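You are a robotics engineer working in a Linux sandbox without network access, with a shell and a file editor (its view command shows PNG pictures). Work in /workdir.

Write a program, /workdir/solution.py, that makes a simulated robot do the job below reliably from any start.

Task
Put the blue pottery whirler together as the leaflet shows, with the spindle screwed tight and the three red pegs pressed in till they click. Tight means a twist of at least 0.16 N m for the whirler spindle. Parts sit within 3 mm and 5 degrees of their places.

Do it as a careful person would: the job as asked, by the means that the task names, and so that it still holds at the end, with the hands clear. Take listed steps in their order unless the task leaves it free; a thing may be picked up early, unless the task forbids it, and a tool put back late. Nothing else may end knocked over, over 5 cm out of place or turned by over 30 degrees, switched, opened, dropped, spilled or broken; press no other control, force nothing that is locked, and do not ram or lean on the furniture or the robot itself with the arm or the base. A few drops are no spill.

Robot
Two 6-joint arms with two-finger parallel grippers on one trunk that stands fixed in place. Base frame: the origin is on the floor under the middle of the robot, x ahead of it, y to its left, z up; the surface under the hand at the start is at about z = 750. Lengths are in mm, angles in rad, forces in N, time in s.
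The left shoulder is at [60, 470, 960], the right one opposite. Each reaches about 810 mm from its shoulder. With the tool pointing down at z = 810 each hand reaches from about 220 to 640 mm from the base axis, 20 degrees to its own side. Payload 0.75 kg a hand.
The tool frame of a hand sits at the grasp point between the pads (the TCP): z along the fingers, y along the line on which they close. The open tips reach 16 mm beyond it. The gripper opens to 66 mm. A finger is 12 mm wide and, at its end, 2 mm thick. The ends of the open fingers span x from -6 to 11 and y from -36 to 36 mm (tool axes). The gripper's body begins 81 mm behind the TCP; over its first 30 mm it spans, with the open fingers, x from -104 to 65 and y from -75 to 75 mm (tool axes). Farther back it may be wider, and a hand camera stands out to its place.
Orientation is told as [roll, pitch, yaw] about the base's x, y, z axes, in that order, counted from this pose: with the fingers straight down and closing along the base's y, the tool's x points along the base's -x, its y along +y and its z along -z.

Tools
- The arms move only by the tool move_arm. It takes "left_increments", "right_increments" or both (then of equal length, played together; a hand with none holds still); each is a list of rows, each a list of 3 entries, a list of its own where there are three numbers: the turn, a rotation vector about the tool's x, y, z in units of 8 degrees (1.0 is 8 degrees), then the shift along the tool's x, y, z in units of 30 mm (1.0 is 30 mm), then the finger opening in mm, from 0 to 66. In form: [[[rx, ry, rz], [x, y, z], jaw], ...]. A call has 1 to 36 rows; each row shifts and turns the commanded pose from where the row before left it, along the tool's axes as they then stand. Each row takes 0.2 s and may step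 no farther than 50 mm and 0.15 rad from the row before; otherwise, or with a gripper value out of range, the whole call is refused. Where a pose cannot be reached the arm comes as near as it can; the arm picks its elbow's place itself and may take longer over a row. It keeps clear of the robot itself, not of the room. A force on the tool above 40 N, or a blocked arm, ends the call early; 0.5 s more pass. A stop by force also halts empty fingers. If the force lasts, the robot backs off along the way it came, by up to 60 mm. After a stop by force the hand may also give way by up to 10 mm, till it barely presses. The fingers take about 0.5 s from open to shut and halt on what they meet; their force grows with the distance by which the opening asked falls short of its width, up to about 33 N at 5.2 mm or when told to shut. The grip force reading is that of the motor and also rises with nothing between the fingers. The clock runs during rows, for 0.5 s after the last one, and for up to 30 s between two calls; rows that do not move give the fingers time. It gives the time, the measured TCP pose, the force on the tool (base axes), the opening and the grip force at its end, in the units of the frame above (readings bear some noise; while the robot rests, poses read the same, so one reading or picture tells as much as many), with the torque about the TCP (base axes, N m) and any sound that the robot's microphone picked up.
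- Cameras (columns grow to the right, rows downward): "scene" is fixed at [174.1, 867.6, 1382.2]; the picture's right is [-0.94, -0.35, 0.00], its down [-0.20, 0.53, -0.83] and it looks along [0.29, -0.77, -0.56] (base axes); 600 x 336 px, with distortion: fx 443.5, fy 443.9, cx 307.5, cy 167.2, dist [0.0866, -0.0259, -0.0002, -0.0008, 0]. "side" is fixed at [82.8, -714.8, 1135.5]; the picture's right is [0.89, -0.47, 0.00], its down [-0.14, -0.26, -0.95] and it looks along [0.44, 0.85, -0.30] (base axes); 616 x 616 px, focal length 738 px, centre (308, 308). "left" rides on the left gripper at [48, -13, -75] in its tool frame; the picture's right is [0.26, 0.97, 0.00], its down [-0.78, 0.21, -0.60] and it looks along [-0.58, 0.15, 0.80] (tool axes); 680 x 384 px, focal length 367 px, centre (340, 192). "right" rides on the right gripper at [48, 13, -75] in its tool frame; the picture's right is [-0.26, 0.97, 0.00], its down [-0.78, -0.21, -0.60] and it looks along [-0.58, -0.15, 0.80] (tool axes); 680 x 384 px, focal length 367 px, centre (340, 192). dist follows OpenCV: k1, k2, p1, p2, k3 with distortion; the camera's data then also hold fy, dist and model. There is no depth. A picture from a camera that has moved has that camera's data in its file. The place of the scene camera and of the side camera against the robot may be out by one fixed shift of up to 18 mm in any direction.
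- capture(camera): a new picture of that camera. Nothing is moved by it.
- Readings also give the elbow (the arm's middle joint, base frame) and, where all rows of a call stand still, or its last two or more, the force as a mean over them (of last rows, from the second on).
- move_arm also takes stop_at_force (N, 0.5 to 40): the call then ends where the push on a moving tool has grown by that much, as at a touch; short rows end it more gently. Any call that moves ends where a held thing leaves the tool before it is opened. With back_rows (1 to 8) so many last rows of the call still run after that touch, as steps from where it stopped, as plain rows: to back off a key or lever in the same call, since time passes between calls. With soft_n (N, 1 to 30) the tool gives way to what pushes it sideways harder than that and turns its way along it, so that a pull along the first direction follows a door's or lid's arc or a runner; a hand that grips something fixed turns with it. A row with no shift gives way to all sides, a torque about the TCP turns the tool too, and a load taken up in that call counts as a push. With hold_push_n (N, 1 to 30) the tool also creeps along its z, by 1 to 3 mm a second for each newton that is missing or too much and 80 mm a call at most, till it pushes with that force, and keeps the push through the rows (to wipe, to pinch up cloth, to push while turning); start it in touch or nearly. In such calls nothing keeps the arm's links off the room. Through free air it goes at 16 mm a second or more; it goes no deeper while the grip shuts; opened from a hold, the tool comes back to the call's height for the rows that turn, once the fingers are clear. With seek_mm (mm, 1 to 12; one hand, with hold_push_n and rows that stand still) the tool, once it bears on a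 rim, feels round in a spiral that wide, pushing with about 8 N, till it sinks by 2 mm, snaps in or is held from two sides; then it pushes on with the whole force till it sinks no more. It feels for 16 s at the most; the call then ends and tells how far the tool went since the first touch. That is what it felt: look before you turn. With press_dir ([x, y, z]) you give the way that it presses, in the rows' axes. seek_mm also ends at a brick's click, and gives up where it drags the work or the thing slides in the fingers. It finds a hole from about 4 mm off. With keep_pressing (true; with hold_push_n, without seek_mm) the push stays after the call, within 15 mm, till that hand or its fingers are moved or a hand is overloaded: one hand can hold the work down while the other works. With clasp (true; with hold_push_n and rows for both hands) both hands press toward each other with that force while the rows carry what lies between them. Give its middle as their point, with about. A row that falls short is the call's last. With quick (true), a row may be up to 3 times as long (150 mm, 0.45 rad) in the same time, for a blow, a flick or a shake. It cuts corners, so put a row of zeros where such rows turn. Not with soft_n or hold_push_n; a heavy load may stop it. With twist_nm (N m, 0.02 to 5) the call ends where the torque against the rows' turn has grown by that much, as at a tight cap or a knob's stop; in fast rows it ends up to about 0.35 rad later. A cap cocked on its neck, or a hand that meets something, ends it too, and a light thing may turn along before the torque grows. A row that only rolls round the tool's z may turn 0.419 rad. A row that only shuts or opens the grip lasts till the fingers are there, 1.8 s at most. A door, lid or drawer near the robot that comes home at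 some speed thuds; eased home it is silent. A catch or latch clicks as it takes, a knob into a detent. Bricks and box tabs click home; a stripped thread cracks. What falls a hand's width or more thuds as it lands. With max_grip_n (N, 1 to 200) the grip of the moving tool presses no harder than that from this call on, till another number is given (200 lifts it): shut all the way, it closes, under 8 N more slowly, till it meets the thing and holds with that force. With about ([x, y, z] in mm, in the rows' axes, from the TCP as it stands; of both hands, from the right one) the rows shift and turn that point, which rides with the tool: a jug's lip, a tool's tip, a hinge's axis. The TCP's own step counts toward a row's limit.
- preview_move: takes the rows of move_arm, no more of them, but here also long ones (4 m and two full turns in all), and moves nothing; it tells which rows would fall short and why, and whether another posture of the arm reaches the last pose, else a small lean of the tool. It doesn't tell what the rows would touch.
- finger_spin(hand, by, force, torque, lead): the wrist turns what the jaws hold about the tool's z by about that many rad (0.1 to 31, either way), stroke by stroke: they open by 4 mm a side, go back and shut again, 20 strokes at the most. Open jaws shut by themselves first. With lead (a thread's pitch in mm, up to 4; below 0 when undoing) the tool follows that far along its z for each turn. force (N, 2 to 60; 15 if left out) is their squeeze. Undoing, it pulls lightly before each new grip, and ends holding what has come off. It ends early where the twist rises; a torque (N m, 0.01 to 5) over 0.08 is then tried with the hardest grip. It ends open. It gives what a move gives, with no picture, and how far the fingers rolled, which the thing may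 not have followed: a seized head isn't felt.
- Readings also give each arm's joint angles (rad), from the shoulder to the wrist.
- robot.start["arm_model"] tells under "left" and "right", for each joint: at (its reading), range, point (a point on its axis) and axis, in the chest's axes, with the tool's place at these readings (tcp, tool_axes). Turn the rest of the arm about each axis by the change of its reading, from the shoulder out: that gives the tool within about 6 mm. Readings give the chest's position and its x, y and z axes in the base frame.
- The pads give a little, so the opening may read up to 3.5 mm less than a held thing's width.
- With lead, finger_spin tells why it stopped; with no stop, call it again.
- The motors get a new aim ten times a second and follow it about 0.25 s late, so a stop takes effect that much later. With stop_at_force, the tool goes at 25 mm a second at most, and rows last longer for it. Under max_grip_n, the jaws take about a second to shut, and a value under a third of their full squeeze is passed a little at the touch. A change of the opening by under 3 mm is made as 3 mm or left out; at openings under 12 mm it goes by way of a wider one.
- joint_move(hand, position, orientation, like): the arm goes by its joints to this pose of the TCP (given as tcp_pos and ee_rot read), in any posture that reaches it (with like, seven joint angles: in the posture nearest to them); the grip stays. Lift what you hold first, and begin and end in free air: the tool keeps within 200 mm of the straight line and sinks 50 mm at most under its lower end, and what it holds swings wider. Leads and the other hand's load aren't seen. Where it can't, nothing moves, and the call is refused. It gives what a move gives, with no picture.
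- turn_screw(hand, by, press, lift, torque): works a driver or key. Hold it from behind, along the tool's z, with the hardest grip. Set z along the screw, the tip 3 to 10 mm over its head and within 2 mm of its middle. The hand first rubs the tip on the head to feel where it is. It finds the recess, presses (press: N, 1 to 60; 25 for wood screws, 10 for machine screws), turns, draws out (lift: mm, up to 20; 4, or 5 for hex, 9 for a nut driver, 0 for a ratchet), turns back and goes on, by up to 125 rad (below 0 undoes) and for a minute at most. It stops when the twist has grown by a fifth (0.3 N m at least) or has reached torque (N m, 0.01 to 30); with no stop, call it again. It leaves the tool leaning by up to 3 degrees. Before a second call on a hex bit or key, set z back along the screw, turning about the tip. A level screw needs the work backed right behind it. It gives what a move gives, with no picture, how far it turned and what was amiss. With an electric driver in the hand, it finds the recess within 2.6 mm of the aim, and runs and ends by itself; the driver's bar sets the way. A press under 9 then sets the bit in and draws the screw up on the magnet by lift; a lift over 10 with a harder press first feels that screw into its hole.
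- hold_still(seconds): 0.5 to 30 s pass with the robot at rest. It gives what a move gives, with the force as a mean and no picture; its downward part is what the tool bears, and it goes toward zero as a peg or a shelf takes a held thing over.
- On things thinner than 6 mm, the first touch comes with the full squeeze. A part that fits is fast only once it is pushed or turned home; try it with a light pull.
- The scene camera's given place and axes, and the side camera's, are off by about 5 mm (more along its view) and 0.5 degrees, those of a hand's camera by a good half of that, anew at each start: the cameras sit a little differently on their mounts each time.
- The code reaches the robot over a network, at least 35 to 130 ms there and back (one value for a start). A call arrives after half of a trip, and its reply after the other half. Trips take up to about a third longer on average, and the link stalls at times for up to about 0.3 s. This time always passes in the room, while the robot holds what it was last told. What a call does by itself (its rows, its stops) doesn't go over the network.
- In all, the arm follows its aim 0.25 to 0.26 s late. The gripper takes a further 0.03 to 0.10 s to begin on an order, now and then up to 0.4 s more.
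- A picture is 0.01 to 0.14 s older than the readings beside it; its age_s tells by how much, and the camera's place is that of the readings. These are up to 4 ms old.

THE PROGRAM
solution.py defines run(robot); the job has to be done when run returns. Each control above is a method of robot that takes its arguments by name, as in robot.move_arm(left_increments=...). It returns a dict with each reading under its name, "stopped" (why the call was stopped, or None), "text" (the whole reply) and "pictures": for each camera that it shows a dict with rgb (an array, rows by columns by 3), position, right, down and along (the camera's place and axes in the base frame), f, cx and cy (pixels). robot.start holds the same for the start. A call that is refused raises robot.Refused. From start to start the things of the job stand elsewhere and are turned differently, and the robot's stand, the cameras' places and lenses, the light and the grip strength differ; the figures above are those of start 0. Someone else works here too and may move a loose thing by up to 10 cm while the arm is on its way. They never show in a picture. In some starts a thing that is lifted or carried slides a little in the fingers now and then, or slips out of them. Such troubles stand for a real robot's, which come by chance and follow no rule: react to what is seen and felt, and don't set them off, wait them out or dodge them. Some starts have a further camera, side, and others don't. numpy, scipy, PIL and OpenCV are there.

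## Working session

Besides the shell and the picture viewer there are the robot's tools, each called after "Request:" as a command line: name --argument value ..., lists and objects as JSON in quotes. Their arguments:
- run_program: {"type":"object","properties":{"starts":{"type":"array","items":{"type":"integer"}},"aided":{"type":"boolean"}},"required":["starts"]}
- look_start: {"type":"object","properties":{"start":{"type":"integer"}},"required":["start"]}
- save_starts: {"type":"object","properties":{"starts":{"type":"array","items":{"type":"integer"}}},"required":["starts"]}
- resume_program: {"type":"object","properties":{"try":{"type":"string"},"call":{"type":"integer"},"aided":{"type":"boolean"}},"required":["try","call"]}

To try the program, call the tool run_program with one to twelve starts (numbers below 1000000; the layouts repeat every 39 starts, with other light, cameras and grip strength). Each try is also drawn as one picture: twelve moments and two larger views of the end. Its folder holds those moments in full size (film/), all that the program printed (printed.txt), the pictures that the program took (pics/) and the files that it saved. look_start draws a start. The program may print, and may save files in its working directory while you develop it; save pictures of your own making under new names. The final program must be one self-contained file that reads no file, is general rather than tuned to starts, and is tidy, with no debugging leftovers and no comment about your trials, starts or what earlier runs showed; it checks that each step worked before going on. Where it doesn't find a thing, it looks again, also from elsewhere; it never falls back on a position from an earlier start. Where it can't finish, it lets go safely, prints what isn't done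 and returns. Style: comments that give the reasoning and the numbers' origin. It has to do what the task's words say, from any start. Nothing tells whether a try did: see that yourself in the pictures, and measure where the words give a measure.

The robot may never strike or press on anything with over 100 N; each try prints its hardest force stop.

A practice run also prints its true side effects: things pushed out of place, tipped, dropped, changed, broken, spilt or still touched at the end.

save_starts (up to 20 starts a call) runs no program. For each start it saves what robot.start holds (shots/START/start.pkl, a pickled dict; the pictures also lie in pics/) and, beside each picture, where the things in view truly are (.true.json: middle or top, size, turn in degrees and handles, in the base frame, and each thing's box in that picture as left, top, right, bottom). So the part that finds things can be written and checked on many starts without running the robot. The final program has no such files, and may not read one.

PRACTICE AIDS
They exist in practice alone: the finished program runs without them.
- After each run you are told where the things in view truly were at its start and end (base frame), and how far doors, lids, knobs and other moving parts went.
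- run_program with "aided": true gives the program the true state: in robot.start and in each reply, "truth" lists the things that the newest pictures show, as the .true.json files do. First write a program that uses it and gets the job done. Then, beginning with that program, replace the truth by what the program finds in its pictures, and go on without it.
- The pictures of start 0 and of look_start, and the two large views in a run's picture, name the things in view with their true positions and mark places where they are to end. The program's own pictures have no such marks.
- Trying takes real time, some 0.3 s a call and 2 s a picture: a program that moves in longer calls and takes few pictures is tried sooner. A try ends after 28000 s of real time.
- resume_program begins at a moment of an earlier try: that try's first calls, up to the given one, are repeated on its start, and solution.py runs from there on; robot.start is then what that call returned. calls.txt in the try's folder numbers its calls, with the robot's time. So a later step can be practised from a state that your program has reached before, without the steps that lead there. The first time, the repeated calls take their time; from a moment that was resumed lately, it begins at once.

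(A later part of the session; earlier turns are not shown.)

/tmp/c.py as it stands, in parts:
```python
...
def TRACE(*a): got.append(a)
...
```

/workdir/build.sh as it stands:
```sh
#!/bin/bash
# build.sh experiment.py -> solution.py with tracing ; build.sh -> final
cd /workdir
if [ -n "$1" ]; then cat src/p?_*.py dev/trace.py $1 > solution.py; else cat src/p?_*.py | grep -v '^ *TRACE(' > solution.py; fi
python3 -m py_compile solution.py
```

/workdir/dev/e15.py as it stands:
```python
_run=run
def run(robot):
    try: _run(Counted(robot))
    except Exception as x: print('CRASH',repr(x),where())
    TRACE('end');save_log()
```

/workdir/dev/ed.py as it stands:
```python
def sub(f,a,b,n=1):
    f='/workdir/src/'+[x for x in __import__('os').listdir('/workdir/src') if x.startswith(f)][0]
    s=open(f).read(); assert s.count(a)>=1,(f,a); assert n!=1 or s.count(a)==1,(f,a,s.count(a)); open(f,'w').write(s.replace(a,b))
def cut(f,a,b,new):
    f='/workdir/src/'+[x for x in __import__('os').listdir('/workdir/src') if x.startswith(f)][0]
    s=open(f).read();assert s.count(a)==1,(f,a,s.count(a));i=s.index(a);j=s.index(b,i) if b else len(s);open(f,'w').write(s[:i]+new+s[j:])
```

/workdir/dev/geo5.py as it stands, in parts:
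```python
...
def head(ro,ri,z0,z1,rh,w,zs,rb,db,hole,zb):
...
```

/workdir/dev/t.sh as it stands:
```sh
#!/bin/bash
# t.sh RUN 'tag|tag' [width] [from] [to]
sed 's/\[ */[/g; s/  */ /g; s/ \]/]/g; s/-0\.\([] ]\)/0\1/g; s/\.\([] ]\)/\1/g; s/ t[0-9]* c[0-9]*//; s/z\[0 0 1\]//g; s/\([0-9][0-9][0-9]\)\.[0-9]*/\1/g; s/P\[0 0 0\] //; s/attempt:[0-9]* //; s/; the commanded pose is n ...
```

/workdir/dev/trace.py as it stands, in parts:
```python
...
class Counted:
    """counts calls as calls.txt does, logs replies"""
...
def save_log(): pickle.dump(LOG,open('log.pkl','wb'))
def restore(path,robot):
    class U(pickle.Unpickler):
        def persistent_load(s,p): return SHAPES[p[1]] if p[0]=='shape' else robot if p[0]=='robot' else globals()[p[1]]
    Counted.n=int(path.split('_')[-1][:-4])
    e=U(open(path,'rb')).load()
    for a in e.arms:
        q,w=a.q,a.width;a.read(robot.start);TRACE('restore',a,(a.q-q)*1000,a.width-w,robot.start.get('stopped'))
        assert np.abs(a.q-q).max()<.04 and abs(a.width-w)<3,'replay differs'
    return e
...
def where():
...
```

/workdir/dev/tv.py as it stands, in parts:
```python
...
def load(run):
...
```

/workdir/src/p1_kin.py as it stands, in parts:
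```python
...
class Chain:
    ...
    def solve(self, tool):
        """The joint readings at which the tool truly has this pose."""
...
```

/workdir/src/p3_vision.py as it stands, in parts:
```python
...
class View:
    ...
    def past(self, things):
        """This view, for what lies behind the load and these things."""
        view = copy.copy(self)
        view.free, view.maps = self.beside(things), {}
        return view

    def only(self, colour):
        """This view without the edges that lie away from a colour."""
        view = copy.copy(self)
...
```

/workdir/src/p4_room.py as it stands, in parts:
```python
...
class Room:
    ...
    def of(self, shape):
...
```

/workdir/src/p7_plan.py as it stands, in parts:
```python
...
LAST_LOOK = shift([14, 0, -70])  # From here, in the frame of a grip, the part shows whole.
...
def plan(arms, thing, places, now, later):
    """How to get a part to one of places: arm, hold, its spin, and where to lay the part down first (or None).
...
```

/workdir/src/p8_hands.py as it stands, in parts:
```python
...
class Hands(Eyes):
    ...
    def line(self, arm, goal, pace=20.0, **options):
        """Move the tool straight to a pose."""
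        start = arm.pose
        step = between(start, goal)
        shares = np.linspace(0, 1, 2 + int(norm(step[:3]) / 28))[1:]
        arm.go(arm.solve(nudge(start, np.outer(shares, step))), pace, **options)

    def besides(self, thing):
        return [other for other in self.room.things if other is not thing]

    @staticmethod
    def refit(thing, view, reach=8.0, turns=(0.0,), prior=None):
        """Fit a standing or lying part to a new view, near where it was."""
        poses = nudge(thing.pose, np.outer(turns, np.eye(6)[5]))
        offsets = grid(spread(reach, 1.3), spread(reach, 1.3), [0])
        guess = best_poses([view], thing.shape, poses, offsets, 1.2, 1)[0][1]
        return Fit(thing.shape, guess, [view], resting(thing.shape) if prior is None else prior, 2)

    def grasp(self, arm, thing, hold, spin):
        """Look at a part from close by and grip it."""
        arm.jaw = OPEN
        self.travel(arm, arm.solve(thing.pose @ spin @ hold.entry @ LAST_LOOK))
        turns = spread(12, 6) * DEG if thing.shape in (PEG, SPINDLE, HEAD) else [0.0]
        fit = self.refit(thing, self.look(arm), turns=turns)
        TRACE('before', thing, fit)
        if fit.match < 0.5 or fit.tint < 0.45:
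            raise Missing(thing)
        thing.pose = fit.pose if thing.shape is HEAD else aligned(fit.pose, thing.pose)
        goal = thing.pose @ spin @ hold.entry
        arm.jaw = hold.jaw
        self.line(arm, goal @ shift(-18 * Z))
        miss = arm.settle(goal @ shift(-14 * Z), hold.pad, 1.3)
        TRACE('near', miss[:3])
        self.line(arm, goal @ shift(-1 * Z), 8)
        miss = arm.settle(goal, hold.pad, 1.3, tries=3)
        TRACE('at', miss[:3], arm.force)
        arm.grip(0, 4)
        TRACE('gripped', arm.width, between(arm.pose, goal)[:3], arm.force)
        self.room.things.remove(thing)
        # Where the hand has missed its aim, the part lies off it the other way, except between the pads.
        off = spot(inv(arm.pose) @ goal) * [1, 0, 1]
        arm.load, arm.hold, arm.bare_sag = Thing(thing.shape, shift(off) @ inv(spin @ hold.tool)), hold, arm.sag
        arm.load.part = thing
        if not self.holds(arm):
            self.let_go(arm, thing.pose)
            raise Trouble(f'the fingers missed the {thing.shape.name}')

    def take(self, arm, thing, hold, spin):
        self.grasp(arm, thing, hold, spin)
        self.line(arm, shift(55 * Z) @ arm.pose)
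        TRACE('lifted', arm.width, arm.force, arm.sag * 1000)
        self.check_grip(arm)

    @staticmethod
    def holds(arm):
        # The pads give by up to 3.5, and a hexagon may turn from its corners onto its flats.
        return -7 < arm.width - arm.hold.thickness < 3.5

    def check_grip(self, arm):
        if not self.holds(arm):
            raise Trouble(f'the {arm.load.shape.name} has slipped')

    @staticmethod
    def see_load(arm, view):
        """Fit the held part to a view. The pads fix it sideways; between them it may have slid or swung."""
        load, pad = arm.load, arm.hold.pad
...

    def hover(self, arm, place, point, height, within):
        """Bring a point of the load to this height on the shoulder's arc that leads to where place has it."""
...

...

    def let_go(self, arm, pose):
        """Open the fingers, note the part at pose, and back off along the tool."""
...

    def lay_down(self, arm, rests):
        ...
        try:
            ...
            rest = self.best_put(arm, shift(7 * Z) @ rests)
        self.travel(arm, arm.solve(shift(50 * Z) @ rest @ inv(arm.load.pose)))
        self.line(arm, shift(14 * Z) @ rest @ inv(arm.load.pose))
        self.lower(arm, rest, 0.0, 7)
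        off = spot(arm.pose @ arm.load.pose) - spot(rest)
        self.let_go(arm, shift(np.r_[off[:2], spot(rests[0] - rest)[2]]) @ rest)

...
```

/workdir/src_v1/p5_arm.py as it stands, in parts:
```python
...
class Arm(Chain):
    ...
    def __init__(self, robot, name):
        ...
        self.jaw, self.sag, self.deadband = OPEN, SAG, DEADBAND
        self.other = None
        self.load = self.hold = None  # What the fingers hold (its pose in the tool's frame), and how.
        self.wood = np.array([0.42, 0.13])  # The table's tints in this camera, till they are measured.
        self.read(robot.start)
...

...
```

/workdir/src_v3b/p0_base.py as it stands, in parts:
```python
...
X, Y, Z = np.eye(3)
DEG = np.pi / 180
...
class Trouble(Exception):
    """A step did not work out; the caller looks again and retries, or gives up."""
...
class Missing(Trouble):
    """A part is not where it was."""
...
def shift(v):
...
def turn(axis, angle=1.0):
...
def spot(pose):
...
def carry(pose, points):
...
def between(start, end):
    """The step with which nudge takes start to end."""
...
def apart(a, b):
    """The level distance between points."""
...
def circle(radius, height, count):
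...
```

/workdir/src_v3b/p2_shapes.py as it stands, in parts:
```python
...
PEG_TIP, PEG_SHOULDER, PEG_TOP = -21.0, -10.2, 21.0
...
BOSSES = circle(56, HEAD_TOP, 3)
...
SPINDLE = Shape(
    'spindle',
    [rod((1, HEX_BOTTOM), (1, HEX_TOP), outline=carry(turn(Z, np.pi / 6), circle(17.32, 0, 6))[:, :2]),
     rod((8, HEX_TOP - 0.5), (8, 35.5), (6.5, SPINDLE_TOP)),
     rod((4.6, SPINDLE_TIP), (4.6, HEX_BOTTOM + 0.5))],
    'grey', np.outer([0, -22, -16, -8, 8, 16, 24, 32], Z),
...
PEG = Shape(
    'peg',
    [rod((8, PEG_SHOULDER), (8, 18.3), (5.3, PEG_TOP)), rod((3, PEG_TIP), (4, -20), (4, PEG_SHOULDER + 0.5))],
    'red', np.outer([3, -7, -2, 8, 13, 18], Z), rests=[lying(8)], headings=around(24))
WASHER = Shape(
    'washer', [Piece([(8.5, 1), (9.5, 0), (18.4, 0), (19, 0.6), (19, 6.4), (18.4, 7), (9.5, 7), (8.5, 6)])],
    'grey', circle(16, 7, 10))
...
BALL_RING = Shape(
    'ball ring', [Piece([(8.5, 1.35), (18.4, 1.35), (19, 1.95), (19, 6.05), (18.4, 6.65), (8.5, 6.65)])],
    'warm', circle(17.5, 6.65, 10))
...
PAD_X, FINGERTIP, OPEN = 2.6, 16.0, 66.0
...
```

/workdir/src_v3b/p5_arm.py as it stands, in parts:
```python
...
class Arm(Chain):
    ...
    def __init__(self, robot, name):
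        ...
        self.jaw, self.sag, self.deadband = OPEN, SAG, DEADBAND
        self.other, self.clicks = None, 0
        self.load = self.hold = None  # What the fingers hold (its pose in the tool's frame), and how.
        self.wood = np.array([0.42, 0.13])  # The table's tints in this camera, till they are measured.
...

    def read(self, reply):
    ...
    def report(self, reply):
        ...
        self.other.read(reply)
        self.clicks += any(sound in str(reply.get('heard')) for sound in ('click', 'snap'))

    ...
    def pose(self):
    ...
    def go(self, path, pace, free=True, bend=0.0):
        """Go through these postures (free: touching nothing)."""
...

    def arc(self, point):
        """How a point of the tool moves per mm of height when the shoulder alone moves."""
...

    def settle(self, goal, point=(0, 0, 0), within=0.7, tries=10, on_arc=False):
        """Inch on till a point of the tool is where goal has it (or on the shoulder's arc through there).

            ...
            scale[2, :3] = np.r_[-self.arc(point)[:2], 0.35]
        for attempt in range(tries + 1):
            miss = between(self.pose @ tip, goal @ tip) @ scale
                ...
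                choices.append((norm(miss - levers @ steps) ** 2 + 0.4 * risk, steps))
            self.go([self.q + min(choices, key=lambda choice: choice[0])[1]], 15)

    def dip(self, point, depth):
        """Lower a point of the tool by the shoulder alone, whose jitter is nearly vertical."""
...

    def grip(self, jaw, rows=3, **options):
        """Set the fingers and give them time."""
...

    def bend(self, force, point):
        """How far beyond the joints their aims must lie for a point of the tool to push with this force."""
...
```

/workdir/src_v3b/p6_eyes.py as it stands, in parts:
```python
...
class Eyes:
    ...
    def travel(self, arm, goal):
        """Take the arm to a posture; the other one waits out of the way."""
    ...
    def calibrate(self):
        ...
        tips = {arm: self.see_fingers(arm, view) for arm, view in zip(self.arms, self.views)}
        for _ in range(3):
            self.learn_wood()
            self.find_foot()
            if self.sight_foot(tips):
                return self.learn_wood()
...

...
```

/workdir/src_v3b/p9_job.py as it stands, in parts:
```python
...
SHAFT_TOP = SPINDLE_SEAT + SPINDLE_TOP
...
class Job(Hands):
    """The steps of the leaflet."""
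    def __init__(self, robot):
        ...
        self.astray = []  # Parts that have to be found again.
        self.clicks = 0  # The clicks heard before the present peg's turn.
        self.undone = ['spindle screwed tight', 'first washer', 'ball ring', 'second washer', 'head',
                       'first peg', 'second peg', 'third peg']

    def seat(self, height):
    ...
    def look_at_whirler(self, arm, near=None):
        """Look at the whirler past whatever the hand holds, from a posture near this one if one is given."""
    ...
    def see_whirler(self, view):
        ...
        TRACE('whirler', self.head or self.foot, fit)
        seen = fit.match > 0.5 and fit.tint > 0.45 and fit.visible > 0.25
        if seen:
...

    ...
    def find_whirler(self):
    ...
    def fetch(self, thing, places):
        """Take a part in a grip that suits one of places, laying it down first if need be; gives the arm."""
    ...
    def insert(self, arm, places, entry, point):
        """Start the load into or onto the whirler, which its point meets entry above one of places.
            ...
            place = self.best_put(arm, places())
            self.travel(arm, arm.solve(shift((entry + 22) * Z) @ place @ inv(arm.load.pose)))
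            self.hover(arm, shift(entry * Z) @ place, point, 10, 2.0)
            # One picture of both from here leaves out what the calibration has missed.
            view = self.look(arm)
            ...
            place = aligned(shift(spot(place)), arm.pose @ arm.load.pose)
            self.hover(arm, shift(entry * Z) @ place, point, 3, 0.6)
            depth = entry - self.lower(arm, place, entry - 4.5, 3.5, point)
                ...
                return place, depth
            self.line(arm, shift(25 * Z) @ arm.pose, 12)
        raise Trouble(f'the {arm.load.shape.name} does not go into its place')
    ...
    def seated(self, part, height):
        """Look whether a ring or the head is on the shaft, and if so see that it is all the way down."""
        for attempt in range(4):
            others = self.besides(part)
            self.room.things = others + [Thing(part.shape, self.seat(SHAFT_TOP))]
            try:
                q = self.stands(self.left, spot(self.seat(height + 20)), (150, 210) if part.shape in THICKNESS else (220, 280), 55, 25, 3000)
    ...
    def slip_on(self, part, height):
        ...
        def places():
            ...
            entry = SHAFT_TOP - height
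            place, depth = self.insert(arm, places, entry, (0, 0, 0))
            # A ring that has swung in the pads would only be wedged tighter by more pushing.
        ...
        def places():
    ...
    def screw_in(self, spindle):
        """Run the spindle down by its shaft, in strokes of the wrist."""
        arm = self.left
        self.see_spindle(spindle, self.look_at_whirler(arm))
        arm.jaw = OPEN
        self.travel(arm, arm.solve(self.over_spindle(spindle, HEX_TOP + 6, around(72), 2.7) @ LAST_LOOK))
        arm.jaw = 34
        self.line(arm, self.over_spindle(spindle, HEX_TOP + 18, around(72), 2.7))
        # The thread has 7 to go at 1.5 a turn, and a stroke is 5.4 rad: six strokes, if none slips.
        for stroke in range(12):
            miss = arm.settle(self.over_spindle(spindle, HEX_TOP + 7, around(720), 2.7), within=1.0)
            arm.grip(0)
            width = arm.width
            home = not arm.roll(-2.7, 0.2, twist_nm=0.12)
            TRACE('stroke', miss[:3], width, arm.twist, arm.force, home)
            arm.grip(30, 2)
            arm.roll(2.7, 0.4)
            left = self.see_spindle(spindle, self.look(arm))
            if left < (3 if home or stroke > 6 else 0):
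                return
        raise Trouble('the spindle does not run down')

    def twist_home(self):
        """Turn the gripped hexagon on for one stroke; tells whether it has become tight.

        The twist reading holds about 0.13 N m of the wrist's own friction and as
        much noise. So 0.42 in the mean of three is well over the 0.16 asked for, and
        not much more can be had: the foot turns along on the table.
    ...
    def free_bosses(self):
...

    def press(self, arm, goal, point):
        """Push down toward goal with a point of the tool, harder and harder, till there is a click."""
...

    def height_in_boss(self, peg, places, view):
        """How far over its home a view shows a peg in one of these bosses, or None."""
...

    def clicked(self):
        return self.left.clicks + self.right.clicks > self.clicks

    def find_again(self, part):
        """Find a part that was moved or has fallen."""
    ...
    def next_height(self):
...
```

View /tmp/a.png

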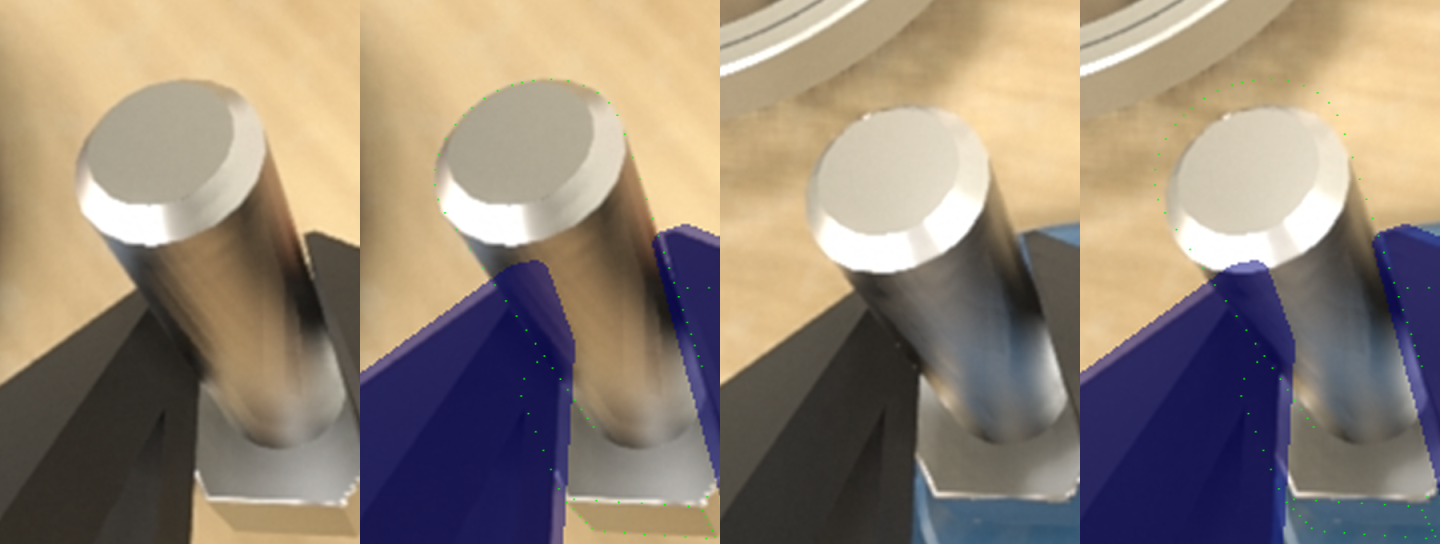

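```bash
cd /workdir && cat > /tmp/ed3.py <<'EOF'
exec(open('/workdir/dev/ed.py').read())
# ---- arm
cut('p5',"    def arc(self, point):","        for attempt in range(tries + 1):",'''    def settle(self, goal, point=(0, 0, 0), within=0.7, tries=10, height=1.0, free=True):
        """Inch on till a point of the tool is where goal has it; gives what is left of the way.

        Each joint that is moved adds its jitter, so only those are moved that gain more than
        they risk. A degree of turn counts as half a millimetre, a millimetre of height as height.
        """
        scale, tip = np.diag([1, 1, height] + [0.5 / DEG] * 3), shift(point)
''')
sub('p5',"key=lambda choice: choice[0])[1]], 15)","key=lambda choice: choice[0])[1]], 15, free)")
cut('p5',"    def dip(self, point, depth):","    def grip(",'''    def steer(self, point, step):
        """Shift a point of the tool a little by the shoulder, whose jitter is nearly vertical, and the smooth wrist."""
        levers = self.levers(point)[:, :3].T * [0, 1, 0, 1, 1, 0]
        self.go([self.q + np.linalg.lstsq(levers, step, rcond=0.05)[0]], 4, free=False)

''')
# ---- hands
sub('p8',"""        arm.jaw = OPEN
        self.travel(arm, arm.solve(thing.pose @ spin @ hold.entry @ LAST_LOOK))
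""","""        arm.jaw = OPEN
        arm.shunned.append(thing.pose @ spin @ hold.entry)  # Till it has worked.
        self.travel(arm, arm.solve(thing.pose @ spin @ hold.entry @ LAST_LOOK))
""")
cut('p8',"        self.line(arm, goal @ shift(-1 * Z), 8)","        arm.grip(0, 4)","""        self.line(arm, goal @ shift(-1 * Z), 8, free=False)
        miss = arm.settle(goal, hold.pad, 1.3, tries=4, free=False)
        TRACE('at', miss[:3], arm.force)
        if norm(miss[:3]) > 4.5:
            raise Trouble(f'the fingers are held up on their way to the {thing.shape.name}')
""")
sub('p8',"""            raise Trouble(f'the fingers missed the {thing.shape.name}')
""","""            raise Trouble(f'the fingers missed the {thing.shape.name}')
        arm.shunned.pop()
""")
cut('p8',"    def hover(self, arm,","    def let_go(",'''    @staticmethod
    def hover(arm, place, point, within):
        """Bring a point of the load to where place has it, or a little over or under."""
        miss = arm.settle(place @ inv(arm.load.pose), carry(arm.load.pose, point[None])[0], within, height=0.35)
        TRACE('hover', miss)

    @staticmethod
    def feel_in(arm, place, point, depth):
        """Lower a point of the load plumb into an opening that it meets at place; gives its offset from there.

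        Where it is held up by the rim, it feels round in a spiral. Each millimetre of a step
        that is held up pushes with about 1 N; from about 7 N on, the load would swing in the pads.
        """
        held = carry(arm.load.pose, point[None])

        def offset():
            return (carry(arm.pose, held) - carry(place, point[None]))[0]

        here, plumb, stalls, probes = offset(), np.zeros(3), 0, 0
        while here[2] > -depth and stalls < 14:
            probe = (1 + 0.16 * probes) * circle(1, 0, 12)[5 * stalls % 12] if probes else 0 * Z
            arm.steer(held[0], np.r_[(plumb + probe - here)[:2], -3 - 0.15 * stalls])
            before, here = here, offset()
            if here[2] > before[2] - 0.6:
                stalls, probes = stalls + 1, probes + 1
            elif probes:
                plumb, probes = here * (here[2] < -0.5), 0
            TRACE('dip', here, probe[:2], arm.force, arm.width)
        if probes:
            arm.steer(held[0], np.r_[(plumb - here)[:2], -3])
        return offset()

    def lower(self, arm, place, low, step=4.0):
        """Step the load straight down till it is at low over its place or sinks no more; gives its height."""
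        def height():
            return spot(arm.pose @ arm.load.pose)[2] - spot(place)[2]

        stalls = 0
        while height() > low and stalls < 3:
            before = height()
            # A stalled step is repeated a little longer, which pushes a few newtons harder.
            aim = max(before - step, low - 2) - 1.5 * stalls
            self.line(arm, shift(aim * Z) @ place @ inv(arm.load.pose), 10, free=False)
            stalls = stalls + 1 if height() > before - 0.7 else 0
            TRACE('lower', spot(arm.pose @ arm.load.pose) - spot(place), arm.force, arm.width, arm)
        return height()

''')
sub('p8',"""        self.travel(arm, arm.solve(shift(50 * Z) @ rest @ inv(arm.load.pose)))
""","""        arm.shunned.append(rest @ inv(arm.load.pose))
        self.travel(arm, arm.solve(shift(50 * Z) @ rest @ inv(arm.load.pose)))
""")
sub('p8',"""        self.lower(arm, rest, 0.0, 7)
""","""        self.lower(arm, rest, 0.0, 7)
        arm.shunned.pop()
""")
# ---- job
sub('p9',"""        for _ in range(3):
            mark = self.head or self.foot
            if near is None:
""","""        for attempt in range(4):
            mark = self.head or self.foot
            if near is None or attempt % 2:
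""")
sub('p9',"""                return view
            self.find_whirler()
""","""                return view
            if attempt or not arm.load:  # A load may just have been in the way.
                self.find_whirler()
""")
sub('p9',"fit.match > 0.5 and fit.tint > 0.45 and fit.visible > 0.25","fit.match > 0.5 and fit.tint > 0.45 and fit.match * fit.visible > 0.11")
sub('p9',"""            self.travel(arm, arm.solve(shift((entry + 22) * Z) @ place @ inv(arm.load.pose)))
            self.hover(arm, shift(entry * Z) @ place, point, 10, 2.0)
""","""            arm.shunned.append(place @ inv(arm.load.pose))
            self.travel(arm, arm.solve(shift((entry + 22) * Z) @ place @ inv(arm.load.pose)))
            self.hover(arm, shift((entry + 10) * Z) @ place, point, 2.0)
""")
cut('p9',"            self.hover(arm, shift(entry * Z) @ place, point, 3, 0.6)","            self.line(arm, shift(25 * Z) @ arm.pose, 12)","""            self.hover(arm, shift((entry + 4) * Z) @ place, point, 1.0)
            off = self.feel_in(arm, shift(entry * Z) @ place, point, 4.5)
            TRACE('inserted', entry, off)
            if -off[2] > (1 if arm.load.shape is SPINDLE else 2.5):
                arm.shunned.pop()
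                return shift(off * [0.5, 0.5, 0]) @ place, -off[2]
""")
sub('p9',"self.insert(arm, places, entry, (0, 0, 0))","self.insert(arm, places, entry, 0 * Z)")
cut('p9',"    def press(self, arm, goal, point):","    def height_in_boss",'''    def press(self, arm, home):
        """Push the held peg down toward home, harder and harder, till there is a click; then let it go."""
        goal, tip = home @ inv(arm.load.pose), carry(arm.load.pose, PEG_TIP * Z[None])[0]
        for force in range(6, 31, 3):  # The task's range for push fits.
            height = spot(arm.pose)[2] - spot(goal)[2]
            if self.clicked() or height < -7:  # So deep, the fingers must be sliding.
                break
            self.line(arm, shift((height - 1.5) * Z) @ goal, 4, free=False, bend=arm.bend(-force * Z, tip))
            TRACE('press', force, between(goal, arm.pose) * [1, 1, 1, 57, 57, 57], arm.force, arm.width, arm.clicks)
        self.line(arm, shift((spot(arm.pose) - spot(goal)) * Z) @ goal, 4, free=False)
        self.let_go(arm, home)

''')
cut('p9',"        arm = self.left\n        if peg not in self.stack:","    def clicked(self):",'''        arm = self.left
        if peg not in self.stack:
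            arm = self.fetch(peg, self.free_bosses())
            home, _ = self.insert(arm, self.free_bosses, PEG_SHOULDER - PEG_TIP, PEG_TIP * Z)
            self.lower(arm, home, 4.5)
            self.press(arm, home)
            self.stack.append(peg)
        for presses in range(4):
            view = self.look_at_whirler(arm)
            homes = self.head.pose @ shift(BOSSES - PEG_SHOULDER * Z)
            rise = self.height_in_boss(peg, homes[[apart(spot(homes), peg.middle).argmin()]], view)
            if rise is None:
                raise Missing(peg)
            # A peg that has not clicked stands 3 high. Should the click have gone unheard, it is home after a second push.
            if rise < 2.5 and self.clicked() or rise < 1.5 and presses:
                self.clicks = self.left.clicks + self.right.clicks
                return
            # It was pushed askew. Standing free in its hole, it is upright for a new grip.
            self.clicks = self.left.clicks + self.right.clicks
            arm, hold, spin, _ = plan(self.arms, peg, peg.pose[None], self.besides(peg), self.besides(peg))
            self.grasp(arm, peg, hold, spin)
            self.press(arm, shift(-rise * Z) @ arm.pose @ arm.load.pose)
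        raise Trouble('the peg does not click')

''')
EOF
python3 /tmp/ed3.py && ./build.sh dev/e15.py && cat dev/e16.py dev/e17.py | head -60; ls runs/022_start71/*.pkl runs/022_start47/*.pkl runs/022_start48/*.pkl runs/022_start40/*.pkl
```

```text
def run(robot):
    for c in ('scene','side','left','right'):
        try: robot.capture(camera=c)
        except Exception as x: print(x)
def run(robot):
    e=Job(robot);a=e.left;r=Room([])
    for name,R,y in (('side box low',frame(np.array([[0.04,-0.74,0.67],[-1,-0.05,0],[0.03,-0.67,-0.74]]).T,[0,0,0]),90),('side2',frame(np.array([[0.04,-0.74,0.67],[-1,-0.05,0],[0.03,-0.67,-0.74]]).T,[0,0,0])@turn(Z,np.pi),90),
                     ('down',FINGERS_DOWN,150),('down90',FINGERS_DOWN@turn(Z,1.57),150),('down180',FINGERS_DOWN@turn(Z,2.8),150),('out30',turn(Y,-.5)@FINGERS_DOWN,100),('out30b',turn(Y,-.5)@FINGERS_DOWN@turn(Z,2.8),100)):
        for x in range(390,190,-10):
            T=shift([x,y,770])@R;q=a.untold(T)
            aims=a.paced(a.q,q+[0,-.25,0,0,0,0],44)+a.paced(q+[0,-.25,0,0,0,0],q,44)
            P=a.told(np.array([a.q,*aims]));P=P[np.unique(np.linspace(0,len(P)-1,30).astype(int))]
            try: t=robot.preview_move(left_increments=a.rows(P))['text']
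            except robot.Refused as z: t='refused '+str(z)
            if x==390: print(name,t[:150])
            if 'short' in t.lower() and 'no row' not in t.lower() and 'none' not in t.lower():
                B=carry(T,BODY);print(name,x,q,'minx',B[:,0].min().round(),'platform',np.maximum(B[:,0]-165,B[:,2]-850).min().round(),t[:400]);break
runs/022_start40/log.pkl
runs/022_start40/state_213.pkl
runs/022_start40/state_316.pkl
runs/022_start40/state_348.pkl
runs/022_start40/state_400.pkl
runs/022_start40/state_44.pkl
runs/022_start47/log.pkl
runs/022_start47/state_222.pkl
runs/022_start47/state_292.pkl
runs/022_start47/state_323.pkl
runs/022_start47/state_373.pkl
runs/022_start47/state_418.pkl
runs/022_start47/state_43.pkl
runs/022_start47/state_465.pkl
runs/022_start47/state_505.pkl
runs/022_start48/log.pkl
runs/022_start48/state_205.pkl
runs/022_start48/state_231.pkl
runs/022_start48/state_266.pkl
runs/022_start48/state_294.pkl
runs/022_start48/state_364.pkl
runs/022_start48/state_47.pkl
runs/022_start71/log.pkl
runs/022_start71/state_209.pkl
runs/022_start71/state_241.pkl
runs/022_start71/state_335.pkl
runs/022_start71/state_452.pkl
runs/022_start71/state_53.pkl
runs/022_start71/state_560.pkl
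runs/022_start71/state_601.pkl
runs/022_start71/state_643.pkl
runs/022_start71/state_687.pkl
```

```bash
cd /workdir && cat > /tmp/ed3.py <<'EOF'
exec(open('/workdir/dev/ed.py').read())
sub('p5',"        self.other, self.clicks = None, 0\n","        self.other = None\n        self.clicked = False  # Whether a click has been heard since the last grip.\n")
sub('p5',"self.clicks += any(","self.clicked |= any(")
sub('p8',"        arm.load.part = thing\n","        arm.load.part, arm.clicked = thing, False\n")
sub('p9',"        self.clicks = 0  # The clicks heard before the present peg's turn.\n","")
sub('p9',"if self.clicked() or height < -7:","if arm.clicked or height < -7:")
sub('p9',"arm.force, arm.width, arm.clicks)","arm.force, arm.width, arm.clicked)")
sub('p9',"till there is a click; then let it go.\"\"\"","and let it go; tells whether it has clicked.\"\"\"")
sub('p9',"        self.let_go(arm, home)\n","        self.let_go(arm, home)\n        return arm.clicked\n")
sub('p9',"        arm = self.left\n        if peg not in self.stack:","        arm, clicked = self.left, False\n        if peg not in self.stack:")
sub('p9',"            self.press(arm, home)\n","            clicked = self.press(arm, home)\n")
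sub('p9',"""rise < 2.5 and self.clicked() or rise < 1.5 and presses:
                self.clicks = self.left.clicks + self.right.clicks
""","""(clicked and rise < 2.5) or (presses and rise < 1.5):
""")
sub('p9',"""new grip.
            self.clicks = self.left.clicks + self.right.clicks
""","""new grip.
""")
sub('p9',"            self.press(arm, shift(-rise * Z)","            clicked |= self.press(arm, shift(-rise * Z)")
cut('p9',"    def clicked(self):","    def find_again","")
sub('p9',"        self.clicks = self.left.clicks + self.right.clicks\n","")
s=open('/workdir/dev/trace.py').read()
s=s.replace("        q,w=a.q,a.width;","        a.__dict__.setdefault('shunned',[]);a.__dict__.setdefault('clicked',False);q,w=a.q,a.width;")
open('/workdir/dev/trace.py','w').write(s)
EOF
python3 /tmp/ed3.py && cat > dev/e18.py <<'EOF'
# biased insertions
STATE='/workdir/runs/022_start71/state_241.pkl'
BIAS=[(0,0),(1.5,0),(0,-1.5),(-2.5,0),(0,2.5),(1.8,1.8),(0,-3.5),(-3.5,0)]
def run(robot):
    robot=Counted(robot);e=restore(STATE,robot);bias=np.zeros(3)
    h,f=Job.hover,Job.feel_in
    Job.hover=staticmethod(lambda arm,place,*a:h(arm,shift(bias)@place,*a))
    class Next(Exception): pass
    def g(arm,place,*a):
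        off=f(arm,shift(bias)@place,*a);TRACE('RESULT',bias,off+bias);e.line(arm,shift(25*Z)@arm.pose,12);raise Next
    Job.feel_in=staticmethod(g)
    try:
        if e.head: part=[p for p in e.room.of(PEG) if p not in e.stack][0];places=e.free_bosses;entry=PEG_SHOULDER-PEG_TIP;pt=PEG_TIP*Z
        else:
            part=[p for p in e.room.of(BALL_RING)+e.room.of(WASHER) if p not in e.stack][0];ht=e.next_height();places=lambda:e.seat(ht)[None];entry=SHAFT_TOP-ht;pt=0*Z
        arm=e.fetch(part,places())
        for b in BIAS:
            bias[:2]=b;arm.shunned=[]
            try: e.insert(arm,places,entry,pt)
            except Next: pass
    except Exception as x: print('CRASH',repr(x),where())
    save_log()
EOF
./build.sh dev/e18.py; grep -n "" runs/022_start71/calls.txt | sed -n '240,243p' | cut -c1-150
```

```text
240:240 524.0 s move_arm
241:241 524.1 s capture
242:242 532.6 s move_arm
243:243 532.7 s capture
```

Request:
resume_program --try "022_start71" --call 241

```text
start 71: the program ran to its end; ended at 715 s after 150 calls; force stops 0; side effects: bw balls is still touched; picture: runs/025_start71/film.png
truly, at the start (base frame, mm): bearing washer middle [356.0, -221.0, 779.0], turned 89.0 degrees; ball ring middle [431.0, -223.0, 780.0], turned 89.0 degrees; bearing washer middle [506.0, -225.0, 779.0], turned 89.0 degrees; spoked whirler head middle [547.0, 211.0, 770.0], turned -36.0 degrees; whirler spindle middle [371.0, -48.0, 763.0], turned -52.0 degrees; centring peg middle [530.0, -294.0, 758.0], turned 101.0 degrees; centring peg middle [436.0, -297.0, 758.0], turned 152.0 degrees; centring peg middle [377.0, 64.0, 758.0], turned -167.0 degrees; cast whirler foot middle [510.0, 15.0, 771.0], turned -90.0 degrees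; whirler parts board middle [446.0, -194.0, 765.0], turned -91.0 degrees
truly, at the end (base frame, mm): bearing washer middle [411.0, 64.0, 812.0], turned -112.0 degrees; ball ring middle [411.0, 63.0, 879.0], turned -126.0 degrees; bearing washer middle [505.0, -226.0, 779.0], turned 89.0 degrees; spoked whirler head middle [472.0, 234.0, 770.0], turned -36.0 degrees; whirler spindle middle [411.0, 64.0, 821.0], turned 61.0 degrees; centring peg middle [530.0, -294.0, 758.0], turned 101.0 degrees; centring peg middle [436.0, -297.0, 758.0], turned 152.0 degrees; centring peg middle [363.0, 157.0, 758.0], turned 121.0 degrees; cast whirler foot middle [411.0, 64.0, 771.0], turned -84.0 degrees; whirler parts board middle [446.0, -194.0, 765.0], turned -91.0 degrees; leaflet middle [783.0, -67.0, 883.0], turned -93.0 degrees
```

```bash
cd /workdir && cat runs/025_start71/printed.txt | head; dev/t.sh 025_start71 'plan|dip|RESULT|trouble' 120 | sed 's/ 3[56]\.[0-9]*$//; s/dip //' | awk '{printf "%s | ", $0; if ($0 ~ /RESULT|plan/) print ""}'; dev/t.sh 025_start71 'load' 190 | sed 's/.*> P//; s/\[ball.* m/ m/'
```

```text
#241 plan <ball ring [428 -223 776] > 0.52 right H(w38 jaw52 h4 tilt24 c0.0) None | 
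#257 [-1.34 -0.62 -2.96] [0 0] [-7.6 -11.8 -0.3] | #258 [-1.05 0.02 -5.94] [0 0] [0.2 0.2 3.3] | #258 RESULT [0 0 0] [-1.05 0.02 -5.94] | 
#269 [1.11 1.24 3.21] [0 0] [-1.8 -3.8 1.9] | #270 [-2.12 -0.36 -1.66] [-1 0.58] [-5.3 -7.2 -0.6] | #271 [-2.25 -0.18 -4.76] [0 0] [-5.5 -8.4 1.1] | #271 RESULT [1.5 0 0] [-0.75 -0.18 -4.76] | 
#280 [0.53 0.34 3.52] [0 0] [1.3 1.3 2.9] | #281 [0.32 0.23 2.12] [0 0] [0.4 0.2 2.5] | #282 [0.52 0.47 2.03] [0 0] [0.7 0.4 3] | #283 [-1.36 0.16 0.22] [-1 0.58] [-1.4 -2.4 2.2] | #284 [0.14 -0.33 -1.72] [0 0] [-0.4 -0.2 1.5] | #285 [0.35 0.65 -2.29] [0 0] [-0.9 -1.9 2.6] | #286 [0.37 0.84 -2.48] [0.58 -1] [-0.4 0.9 3.8] | #287 [-0.37 0.53 -6.11] [0 1.32] [-2.8 -4.9 2.2] | #287 RESULT [0 -1.5 0] [-0.37 -0.97 -6.11] | 
#296 [-0.79 0.62 0.43] [0 0] [-6.1 -7 -0.4] | #297 [0.02 -0.07 -1.23] [0 0] [-2.6 -4.7 1.8] | #298 [0.63 0.49 -1.52] [0 0] [-3.3 -5.1 1.8] | #299 [0.85 0.65 -1.54] [-1 0.58] [-2.5 -4.9 1.8] | #300 [1.66 -0.91 -3.81] [0.66 -1.14] [-3.3 -5.9 0.2] | #301 [2.16 -0.01 -3.39] [0 0] [0.7 1.4 2.7] | #302 [1.42 0.04 -6.45] [0 1.16] [-4.2 -6.6 0.5] | #302 RESULT [-2.5 0 0] [-1.08 0.04 -6.45] | 
#312 [0.61 1.15 4.64] [0 0] [0.8 1.9 2.7] | #313 [-1.88 1.29 2.08] [-1 0.58] [-2 -3 1.1] | #314 [-0.4 0.4 0.65] [0 0] [-2.8 -3.3 1.7] | #315 [-0.27 0.61 0.57] [0 0] [-4.4 -5.6 2.8] | #316 [1.62 0.3 0.66] [0.58 -1] [-1.6 -0.7 4] | #317 [1.25 1.67 0.73] [0 1.32] [-1.4 -2.3 2.2] | #318 [1.12 0.75 0.37] [-0.74 -1.28] [-2.1 -2.7 4] | #319 [1.97 1.28 0.56] [1.42 0.82] [-2.5 -3 3.7] | #320 [2.14 1.55 0.62] [-1.8 0] [2.9 2.2 3.8] | #321 [1.89 0.49 0.55] [1.7 -0.98] [-4 -5.5 3.2] | #322 [1.89 0.58 0.57] [-1.06 1.84] [-2.2 -4.9 4.6] | #323 [1.51 0.34 0.52] [0 -2.28] [-1.2 -2.5 2.9] | #324 [2.32 2.87 1.07] [1.22 2.11] [1.4 1.6 4.4] | #325 [1.55 1.29 0.69] [-2.25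 -1.3] [3.4 3.3 3.8] | #326 [3.16 1.71 0.75] [2.76 0] [0.9 1.7 4.8] | #327 [2.92 1.7 0.81] [-2.53 1.46] [2 1.3 5.1] | #328 RESULT [0 2.5 0] [2.41 3.55 0.74] | 
#337 [-0.35 -0.28 0.29] [0 0] [-3 -3.8 2.8] | #338 [-0.33 -0.1 0.25] [0 0] [-7.9 -11 5.6] | #339 [-0.36 0.07 0.2] [-1 0.58] [-4.9 -7.6 5.5] | #340 [-0.38 0 0.05] [0.66 -1.14] [-7.4 -11.9 5.3] | #341 [-0.35 0.42 -0.22] [0 1.48] [-6.5 -10.7 8.4] | #342 [-0.6 0.16 -0.41] [-0.82 -1.42] [-2.8 -2.2 4.6] | #343 [-0.53 0.42 -0.59] [1.56 0.9] [-11.2 -15.6 6.5] | #344 [-0.6 0.61 -0.57] [-1.96 0] [-2.4 -4.9 7.3] | #345 [-0.41 0.52 -0.59] [1.84 -1.06] [-6.2 -8.3 6.7] | #346 [-0.62 0.77 -0.55] [-1.14 1.97] [-8.7 -13.2 6] | #347 [-1.24 -0.52 -1.51] [0 -2.44] [-5.2 -7.9 3.6] | #348 [-1.66 -0.58 -1.94] [0 0] [-6.2 -10.2 6.2] | #349 [-1.6 -0.18 -2.01] [0.58 1] [-7.1 -9.9 7.4] | #350 [-1.6 -0.02 -1.92] [-1.14 -0.66] [-8 -11.2 6.2] | #351 [-1.58 0.03 -2.06] [1.48 0] [-8 -10.7 7.5] | #352 [-1.61 0.15 -2.04] [-1.42 0.82] [-7.7 -11.5 6] | #353 RESULT [1.8 1.8 0] [0.17 1.69 -2.11] | 
#367 [0.38 -1.45 0.5] [0 0] [-5.8 -10.2 -0.3] | #368 [-0.06 1.23 -1.54] [0 0] [-3.6 -3.4 0.7] | #369 [-0.03 1.11 -1.82] [0 0] [-3.8 -7.1 2.6] | #370 [-0.05 1.23 -1.93] [-1 0.58] [-3.2 -3.8 1.2] | #371 [0.07 1.19 -1.89] [0.66 -1.14] [-4.5 -8 1.5] | #372 [0.35 3.72 -2.07] [0 1.48] [-1.7 -0.4 2.3] | #373 [-0.24 1.55 -3.6] [-0.82 -1.42] [-2.5 -3.7 -0.7] | #374 [0.5 2.21 -5.38] [0 0] [-2.6 -4.5 1.4] | #374 RESULT [0 -3.5 0] [0.5 -1.29 -5.38] | 
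#385 [0.36 0.05 1.19] [0 0] [-2.9 -7.1 0.8] | #386 [0.96 0.1 -0.92] [0 0] [-5.2 -8.6 1.2] | #387 [1.38 -0.08 -1.36] [0 0] [-3.9 -6.6 3.4] | #388 [1.97 0.43 -1.88] [-1 0.58] [0.2 -3.1 2.1] | #389 [2.71 -0.78 -3.82] [0.66 -1.14] [-3.7 -6.8 2.4] | #390 [3.2 -1.26 -6.98] [0 0] [-3.7 -7.7 1.2] | #390 RESULT [-3.5 0 0] [-0.3 -1.26 -6.98] | 
[2.62 0.02 16.85]z[-0.39 0 -0.92]  m0.96 v0.88 t0.97]
[2.61 0.02 16.84]z[-0.39 0 -0.92]  m0.96 v0.88 t0.97]
[3.16 0.03 17.49]z[-0.45 -0.01 -0.89]  m0.95 v0.87 t0.97]
[3.59 0.01 18.45]z[-0.49 -0.01 -0.87]  m0.94 v0.87 t0.97]
[3.59 0.01 18.45]z[-0.49 -0.01 -0.87]  m0.92 v0.87 t0.97]
[3.59 0.01 18.45]z[-0.49 -0.01 -0.87]  m0.92 v0.87 t0.97]
[3.59 0.01 18.45]z[-0.49 -0.01 -0.87]  m0.91 v0.87 t0.97]
[3.59 0.01 18.45]z[-0.49 -0.01 -0.87]  m0.92 v0.87 t0.97]
[4.86 0.04 19.02]z[-0.56 -0.01 -0.83]  m0.87 v0.84 t0.97]
[4.86 0.04 19.02]z[-0.56 -0.01 -0.83]  m0.89 v0.84 t0.97]
[4.86 0.04 19.02]z[-0.56 -0.01 -0.83]  m0.90 v0.84 t0.97]
[4.86 0.04 19.03]z[-0.56 -0.01 -0.83]  m0.90 v0.84 t0.97]
[4.69 -0.02 19.52]z[-0.6 -0.01 -0.8]  m0.85 v0.84 t0.97]
[4.69 -0.02 19.52]z[-0.6 -0.01 -0.8]  m0.87 v0.84 t0.97]
[4.69 -0.02 19.52]z[-0.6 -0.01 -0.8]  m0.87 v0.84 t0.97]
[4.69 -0.02 19.52]z[-0.6 -0.01 -0.8]  m0.89 v0.84 t0.97]
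```

```bash
cd /workdir && cat > /tmp/ed4.py <<'EOF'
exec(open('/workdir/dev/ed.py').read())
cut('p5',"    def steer(self, point, step):","    def grip(",'''    def steer(self, point, *steps):
        """Shift a point of the tool a little by the shoulder, whose jitter is nearly vertical, and the smooth wrist."""
        levers = self.levers(point)[:, :3].T * [0, 1, 0, 1, 1, 0]
        self.go(self.q + np.array(steps) @ np.linalg.pinv(levers, 0.05).T, 6, free=False)

''')
cut('p8',"        Where it is held up by the rim","    def lower(",'''        A step that is held up pushes with 1 N a millimetre, and about 7 N would swing the load in
        the pads. So it is lifted off the rim instead, and tried beside the deepest spot so far.
        """
        held = carry(arm.load.pose, point[None])

        def offset():
            return (carry(arm.pose, held) - carry(place, point[None]))[0]

        here, deepest, taps, stalls = offset(), np.zeros(3), 0, 0
        aim = deepest
        while here[2] > -depth and taps < 10:
            across = (aim - here) * [1, 1, 0]
            if stalls < 2 or here[2] > 3:
                arm.steer(held[0], across - (3 + stalls) * Z)
            else:
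                deepest, taps = min(deepest, here + 0.2 * Z, key=lambda spot: spot[2]), taps + 1
                aim = deepest + (1.2 + 0.15 * taps) * circle(1, 0, 8)[3 * taps % 8]
                across, stalls = (aim - here) * [1, 1, 0], 0
                arm.steer(held[0], across + 3 * Z, across - 3 * Z)
            before, here = here, offset()
            stalls += here[2] > before[2] - 0.6
            TRACE('dip', here, aim[:2], arm.force, arm.width)
        return here

''')
EOF
python3 /tmp/ed4.py && ./build.sh dev/e18.py
```

```text
(no output)
```

Request:
resume_program --try "022_start71" --call 241

```text
start 71: the program ran to its end; ended at 774 s after 166 calls; force stops 0; side effects: bw balls is still touched; picture: runs/026_start71/film.png
truly, at the start (base frame, mm): bearing washer middle [356.0, -221.0, 779.0], turned 89.0 degrees; ball ring middle [431.0, -223.0, 780.0], turned 89.0 degrees; bearing washer middle [506.0, -225.0, 779.0], turned 89.0 degrees; spoked whirler head middle [547.0, 211.0, 770.0], turned -36.0 degrees; whirler spindle middle [371.0, -48.0, 763.0], turned -52.0 degrees; centring peg middle [530.0, -294.0, 758.0], turned 101.0 degrees; centring peg middle [436.0, -297.0, 758.0], turned 152.0 degrees; centring peg middle [377.0, 64.0, 758.0], turned -167.0 degrees; cast whirler foot middle [510.0, 15.0, 771.0], turned -90.0 degrees; whirler parts board middle [446.0, -194.0, 765.0], turned -91.0 degrees
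truly, at the end (base frame, mm): bearing washer middle [411.0, 64.0, 812.0], turned -112.0 degrees; ball ring middle [410.0, 66.0, 884.0], turned -130.0 degrees; bearing washer middle [505.0, -226.0, 779.0], turned 89.0 degrees; spoked whirler head middle [472.0, 234.0, 770.0], turned -36.0 degrees; whirler spindle middle [411.0, 64.0, 821.0], turned 61.0 degrees; centring peg middle [530.0, -294.0, 758.0], turned 101.0 degrees; centring peg middle [436.0, -297.0, 758.0], turned 152.0 degrees; centring peg middle [363.0, 157.0, 758.0], turned 121.0 degrees; cast whirler foot middle [411.0, 64.0, 771.0], turned -84.0 degrees; whirler parts board middle [446.0, -195.0, 765.0], turned -91.0 degrees; leaflet middle [783.0, -67.0, 883.0], turned -93.0 degrees
```

```bash
cd /workdir && cat > dev/dips.sh <<'EOF'
#!/bin/bash
cat /workdir/runs/$1/printed.txt | head -5; /workdir/dev/t.sh $1 'dip|RESULT|trouble' 120 | sed 's/#[0-9]* dip \(\[[^]]*\]\) \(\[[^]]*\]\) \[[^ ]* [^ ]* \([^]]*\)\].*/\1 F\3/; s/\(\.[0-9]\)[0-9]/\1/g' | awk '{printf "%s ", $0; if ($0 ~ /RESULT|plan/) print ""}';  /workdir/dev/t.sh $1 'load' 190 | sed 's/.*> P//; s/ *\[[a-z].* m/ m/; s/ v0.*//' | uniq -w 30 | tr '\n' ' '
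EOF
chmod +x dev/dips.sh; dev/dips.sh 026_start71
```

```text
[0.8 -0.1 2.0] F1.8 [-0.2 -1.0 -1.7] F1.1 [-0.8 -1.6 -7.2] F0.2 #259 RESULT [0 0 0] [-0.8 -1.6 -7.2] 
[0.2 0.9 1.9] F1.3 [0.4 -0.2 0.0] F0.5 [-0.0 0.8 -0.4] F2.9 [0.1 1.1 -0.8] F1.7 [-0.3 4.9 0.1] F2.3 [-0.4 4.1 0] F2 [0.3 1.5 0.0] F2.2 [-0.4 -0.1 -1.2] F0.3 [0.3 2.0 -0.6] F4.2 [2.2 3.6 -0.1] F1.6 [2.4 4.0 -0.1] F1.2 [-0.6 3.1 1.8] F2.4 [-0.4 2.1 1.7] F0.5 [1.3 0.7 1] F0.7 [3.0 0.2 1.0] F0.8 [0.9 0.6 -0.4] F0.3 [1.8 2.0 0.2] F2.1 [0.7 5.3 0.4] F0.8 [0.7 4.4 -0.2] F1.1 [0.7 4.4 -0.2] F1.3 [-0.6 0.6 -1.3] F-0.4 [-1.1 -0.1 -2.1] F1 [-1.5 0.0 -2.6] F1 [-1.5 0.4 -2.8] F2.4 [0.1 3.1 -0.5] F4 [0.2 3.0 -0.5] F2 [-1.3 3.0 -1] F3.7 [-2.0 1.6 -2.1] F0.4 [-1.3 2.4 -1.8] F5.5 [-2.4 -1 -3.5] F0.5 #296 RESULT [1.5 0 0] [-0.9 -1 -3.5] 
[0.4 1.1 1.6] F2.8 [-0.4 -0.0 -2.2] F2.5 [-1.0 0.3 -7.5] F1.3 #307 RESULT [0 -1.5 0] [-1.0 -1.1 -7.5] 
[0.0 0.8 2.1] F1.6 [0.4 -0.1 -0.9] F1.2 [1.3 -0.8 -3.9] F1.7 [1.6 0.6 -4.2] F2.5 [1.4 0.0 -6.1] F2.4 #319 RESULT [-2.5 0 0] [-1.0 0.0 -6.1] 
[1.7 0.5 1.3] F1 [0.7 0.6 0.5] F1.9 [0.7 0.6 0.5] F3.4 [0.8 0.7 0.5] F4.3 [0 2.0 0.7] F3.4 [0.1 2.1 0.7] F3.9 [2.8 -0.6 0.5] F3 [2.8 -0.6 0.5] F3.2 [3.7 2.1 0.5] F3.5 [3.7 2.2 0.5] F3 [0.3 1.9 1.0] F2.5 [0.2 2.0 1.0] F2.6 [1.8 1.3 0.5] F1.9 [2.2 1.3 0.4] F2.6 [2.7 3.4 0.8] F3.3 [2.4 3.2 0.9] F2.6 [0.8 0.1 1.1] F1.9 [-0.3 -0.3 -0.6] F2.8 [-0.3 -0.3 -0.6] F2.5 [3.7 1.2 0.6] F4.2 [3.8 1.2 0.5] F3 [-0.2 3.1 1.2] F2.6 [-0.2 3.1 1.2] F2.4 [0.6 0.1 0.1] F2.3 #354 RESULT [0 2.5 0] [0.6 2.6 0.1] 
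[-0.4 -0.6 -0.3] F0.7 [-0.1 -0.0 -1.1] F5.3 [-0.1 0.0 -1.0] F6.5 [-0.2 0.1 -1.0] F5.1 [-0.5 1.7 0.0] F6.7 [-0.8 1.0 -0.3] F3.9 [0.0 0.1 -0.5] F3.7 [-0.5 -0.1 -1.2] F4.6 [-0.5 -0.1 -1.2] F4.7 [0.8 3.4 0.4] F3.3 [0.8 3.4 0.4] F3.9 [-1.9 1.5 0.1] F2.7 [-2 0.7 -0.9] F4.5 [-1.8 0.7 -1.0] F4.5 [1.2 0.1 0.3] F4.2 [-0.1 -0.8 -1.2] F2.6 [-0.2 -0.7 -1.4] F4.3 [-0.1 4.1 0.6] F4.5 [-0.1 3.9 0.6] F2.3 [-1.9 -0.3 0.0] F2.2 [-2.1 -2.3 -4.8] F0.9 #383 RESULT [1.8 1.8 0] [-0.3 -0.5 -4.8] 
[-0.0 -0.5 0.3] F2.2 [-0.0 0.8 -1.8] F2.2 [0.1 1.6 -3.7] F1.3 [-0.0 1.5 -5.6] F0.7 #394 RESULT [0 -3.5 0] [-0.0 -1.9 -5.6] 
[0.1 0.6 -0.1] F1.5 [1.6 1.0 -1.6] F2.2 [2.3 -0.2 -4.6] F0.9 #406 RESULT [-3.5 0 0] [-1.1 -0.2 -4.6] 
[3.85 0.11 17.05]z[-0.4 -0.01 -0.92] m0.95 [3.8 0.14 17.09]z[-0.4 -0.01 -0.92] m0.96 [3.65 0.09 17.37]z[-0.4 -0.01 -0.92] m0.95 [3.55 0.08 17.52]z[-0.39 -0.01 -0.92] m0.96 [3.68 0.04 18.02]z[-0.56 -0.02 -0.83] m0.86 [3.67 0.05 18.02]z[-0.56 -0.02 -0.83] m0.92 [4.34 0.05 18.63]z[-0.61 -0.02 -0.79] m0.80 [4.35 0.05 18.63]z[-0.61 -0.02 -0.79] m0.86 
```

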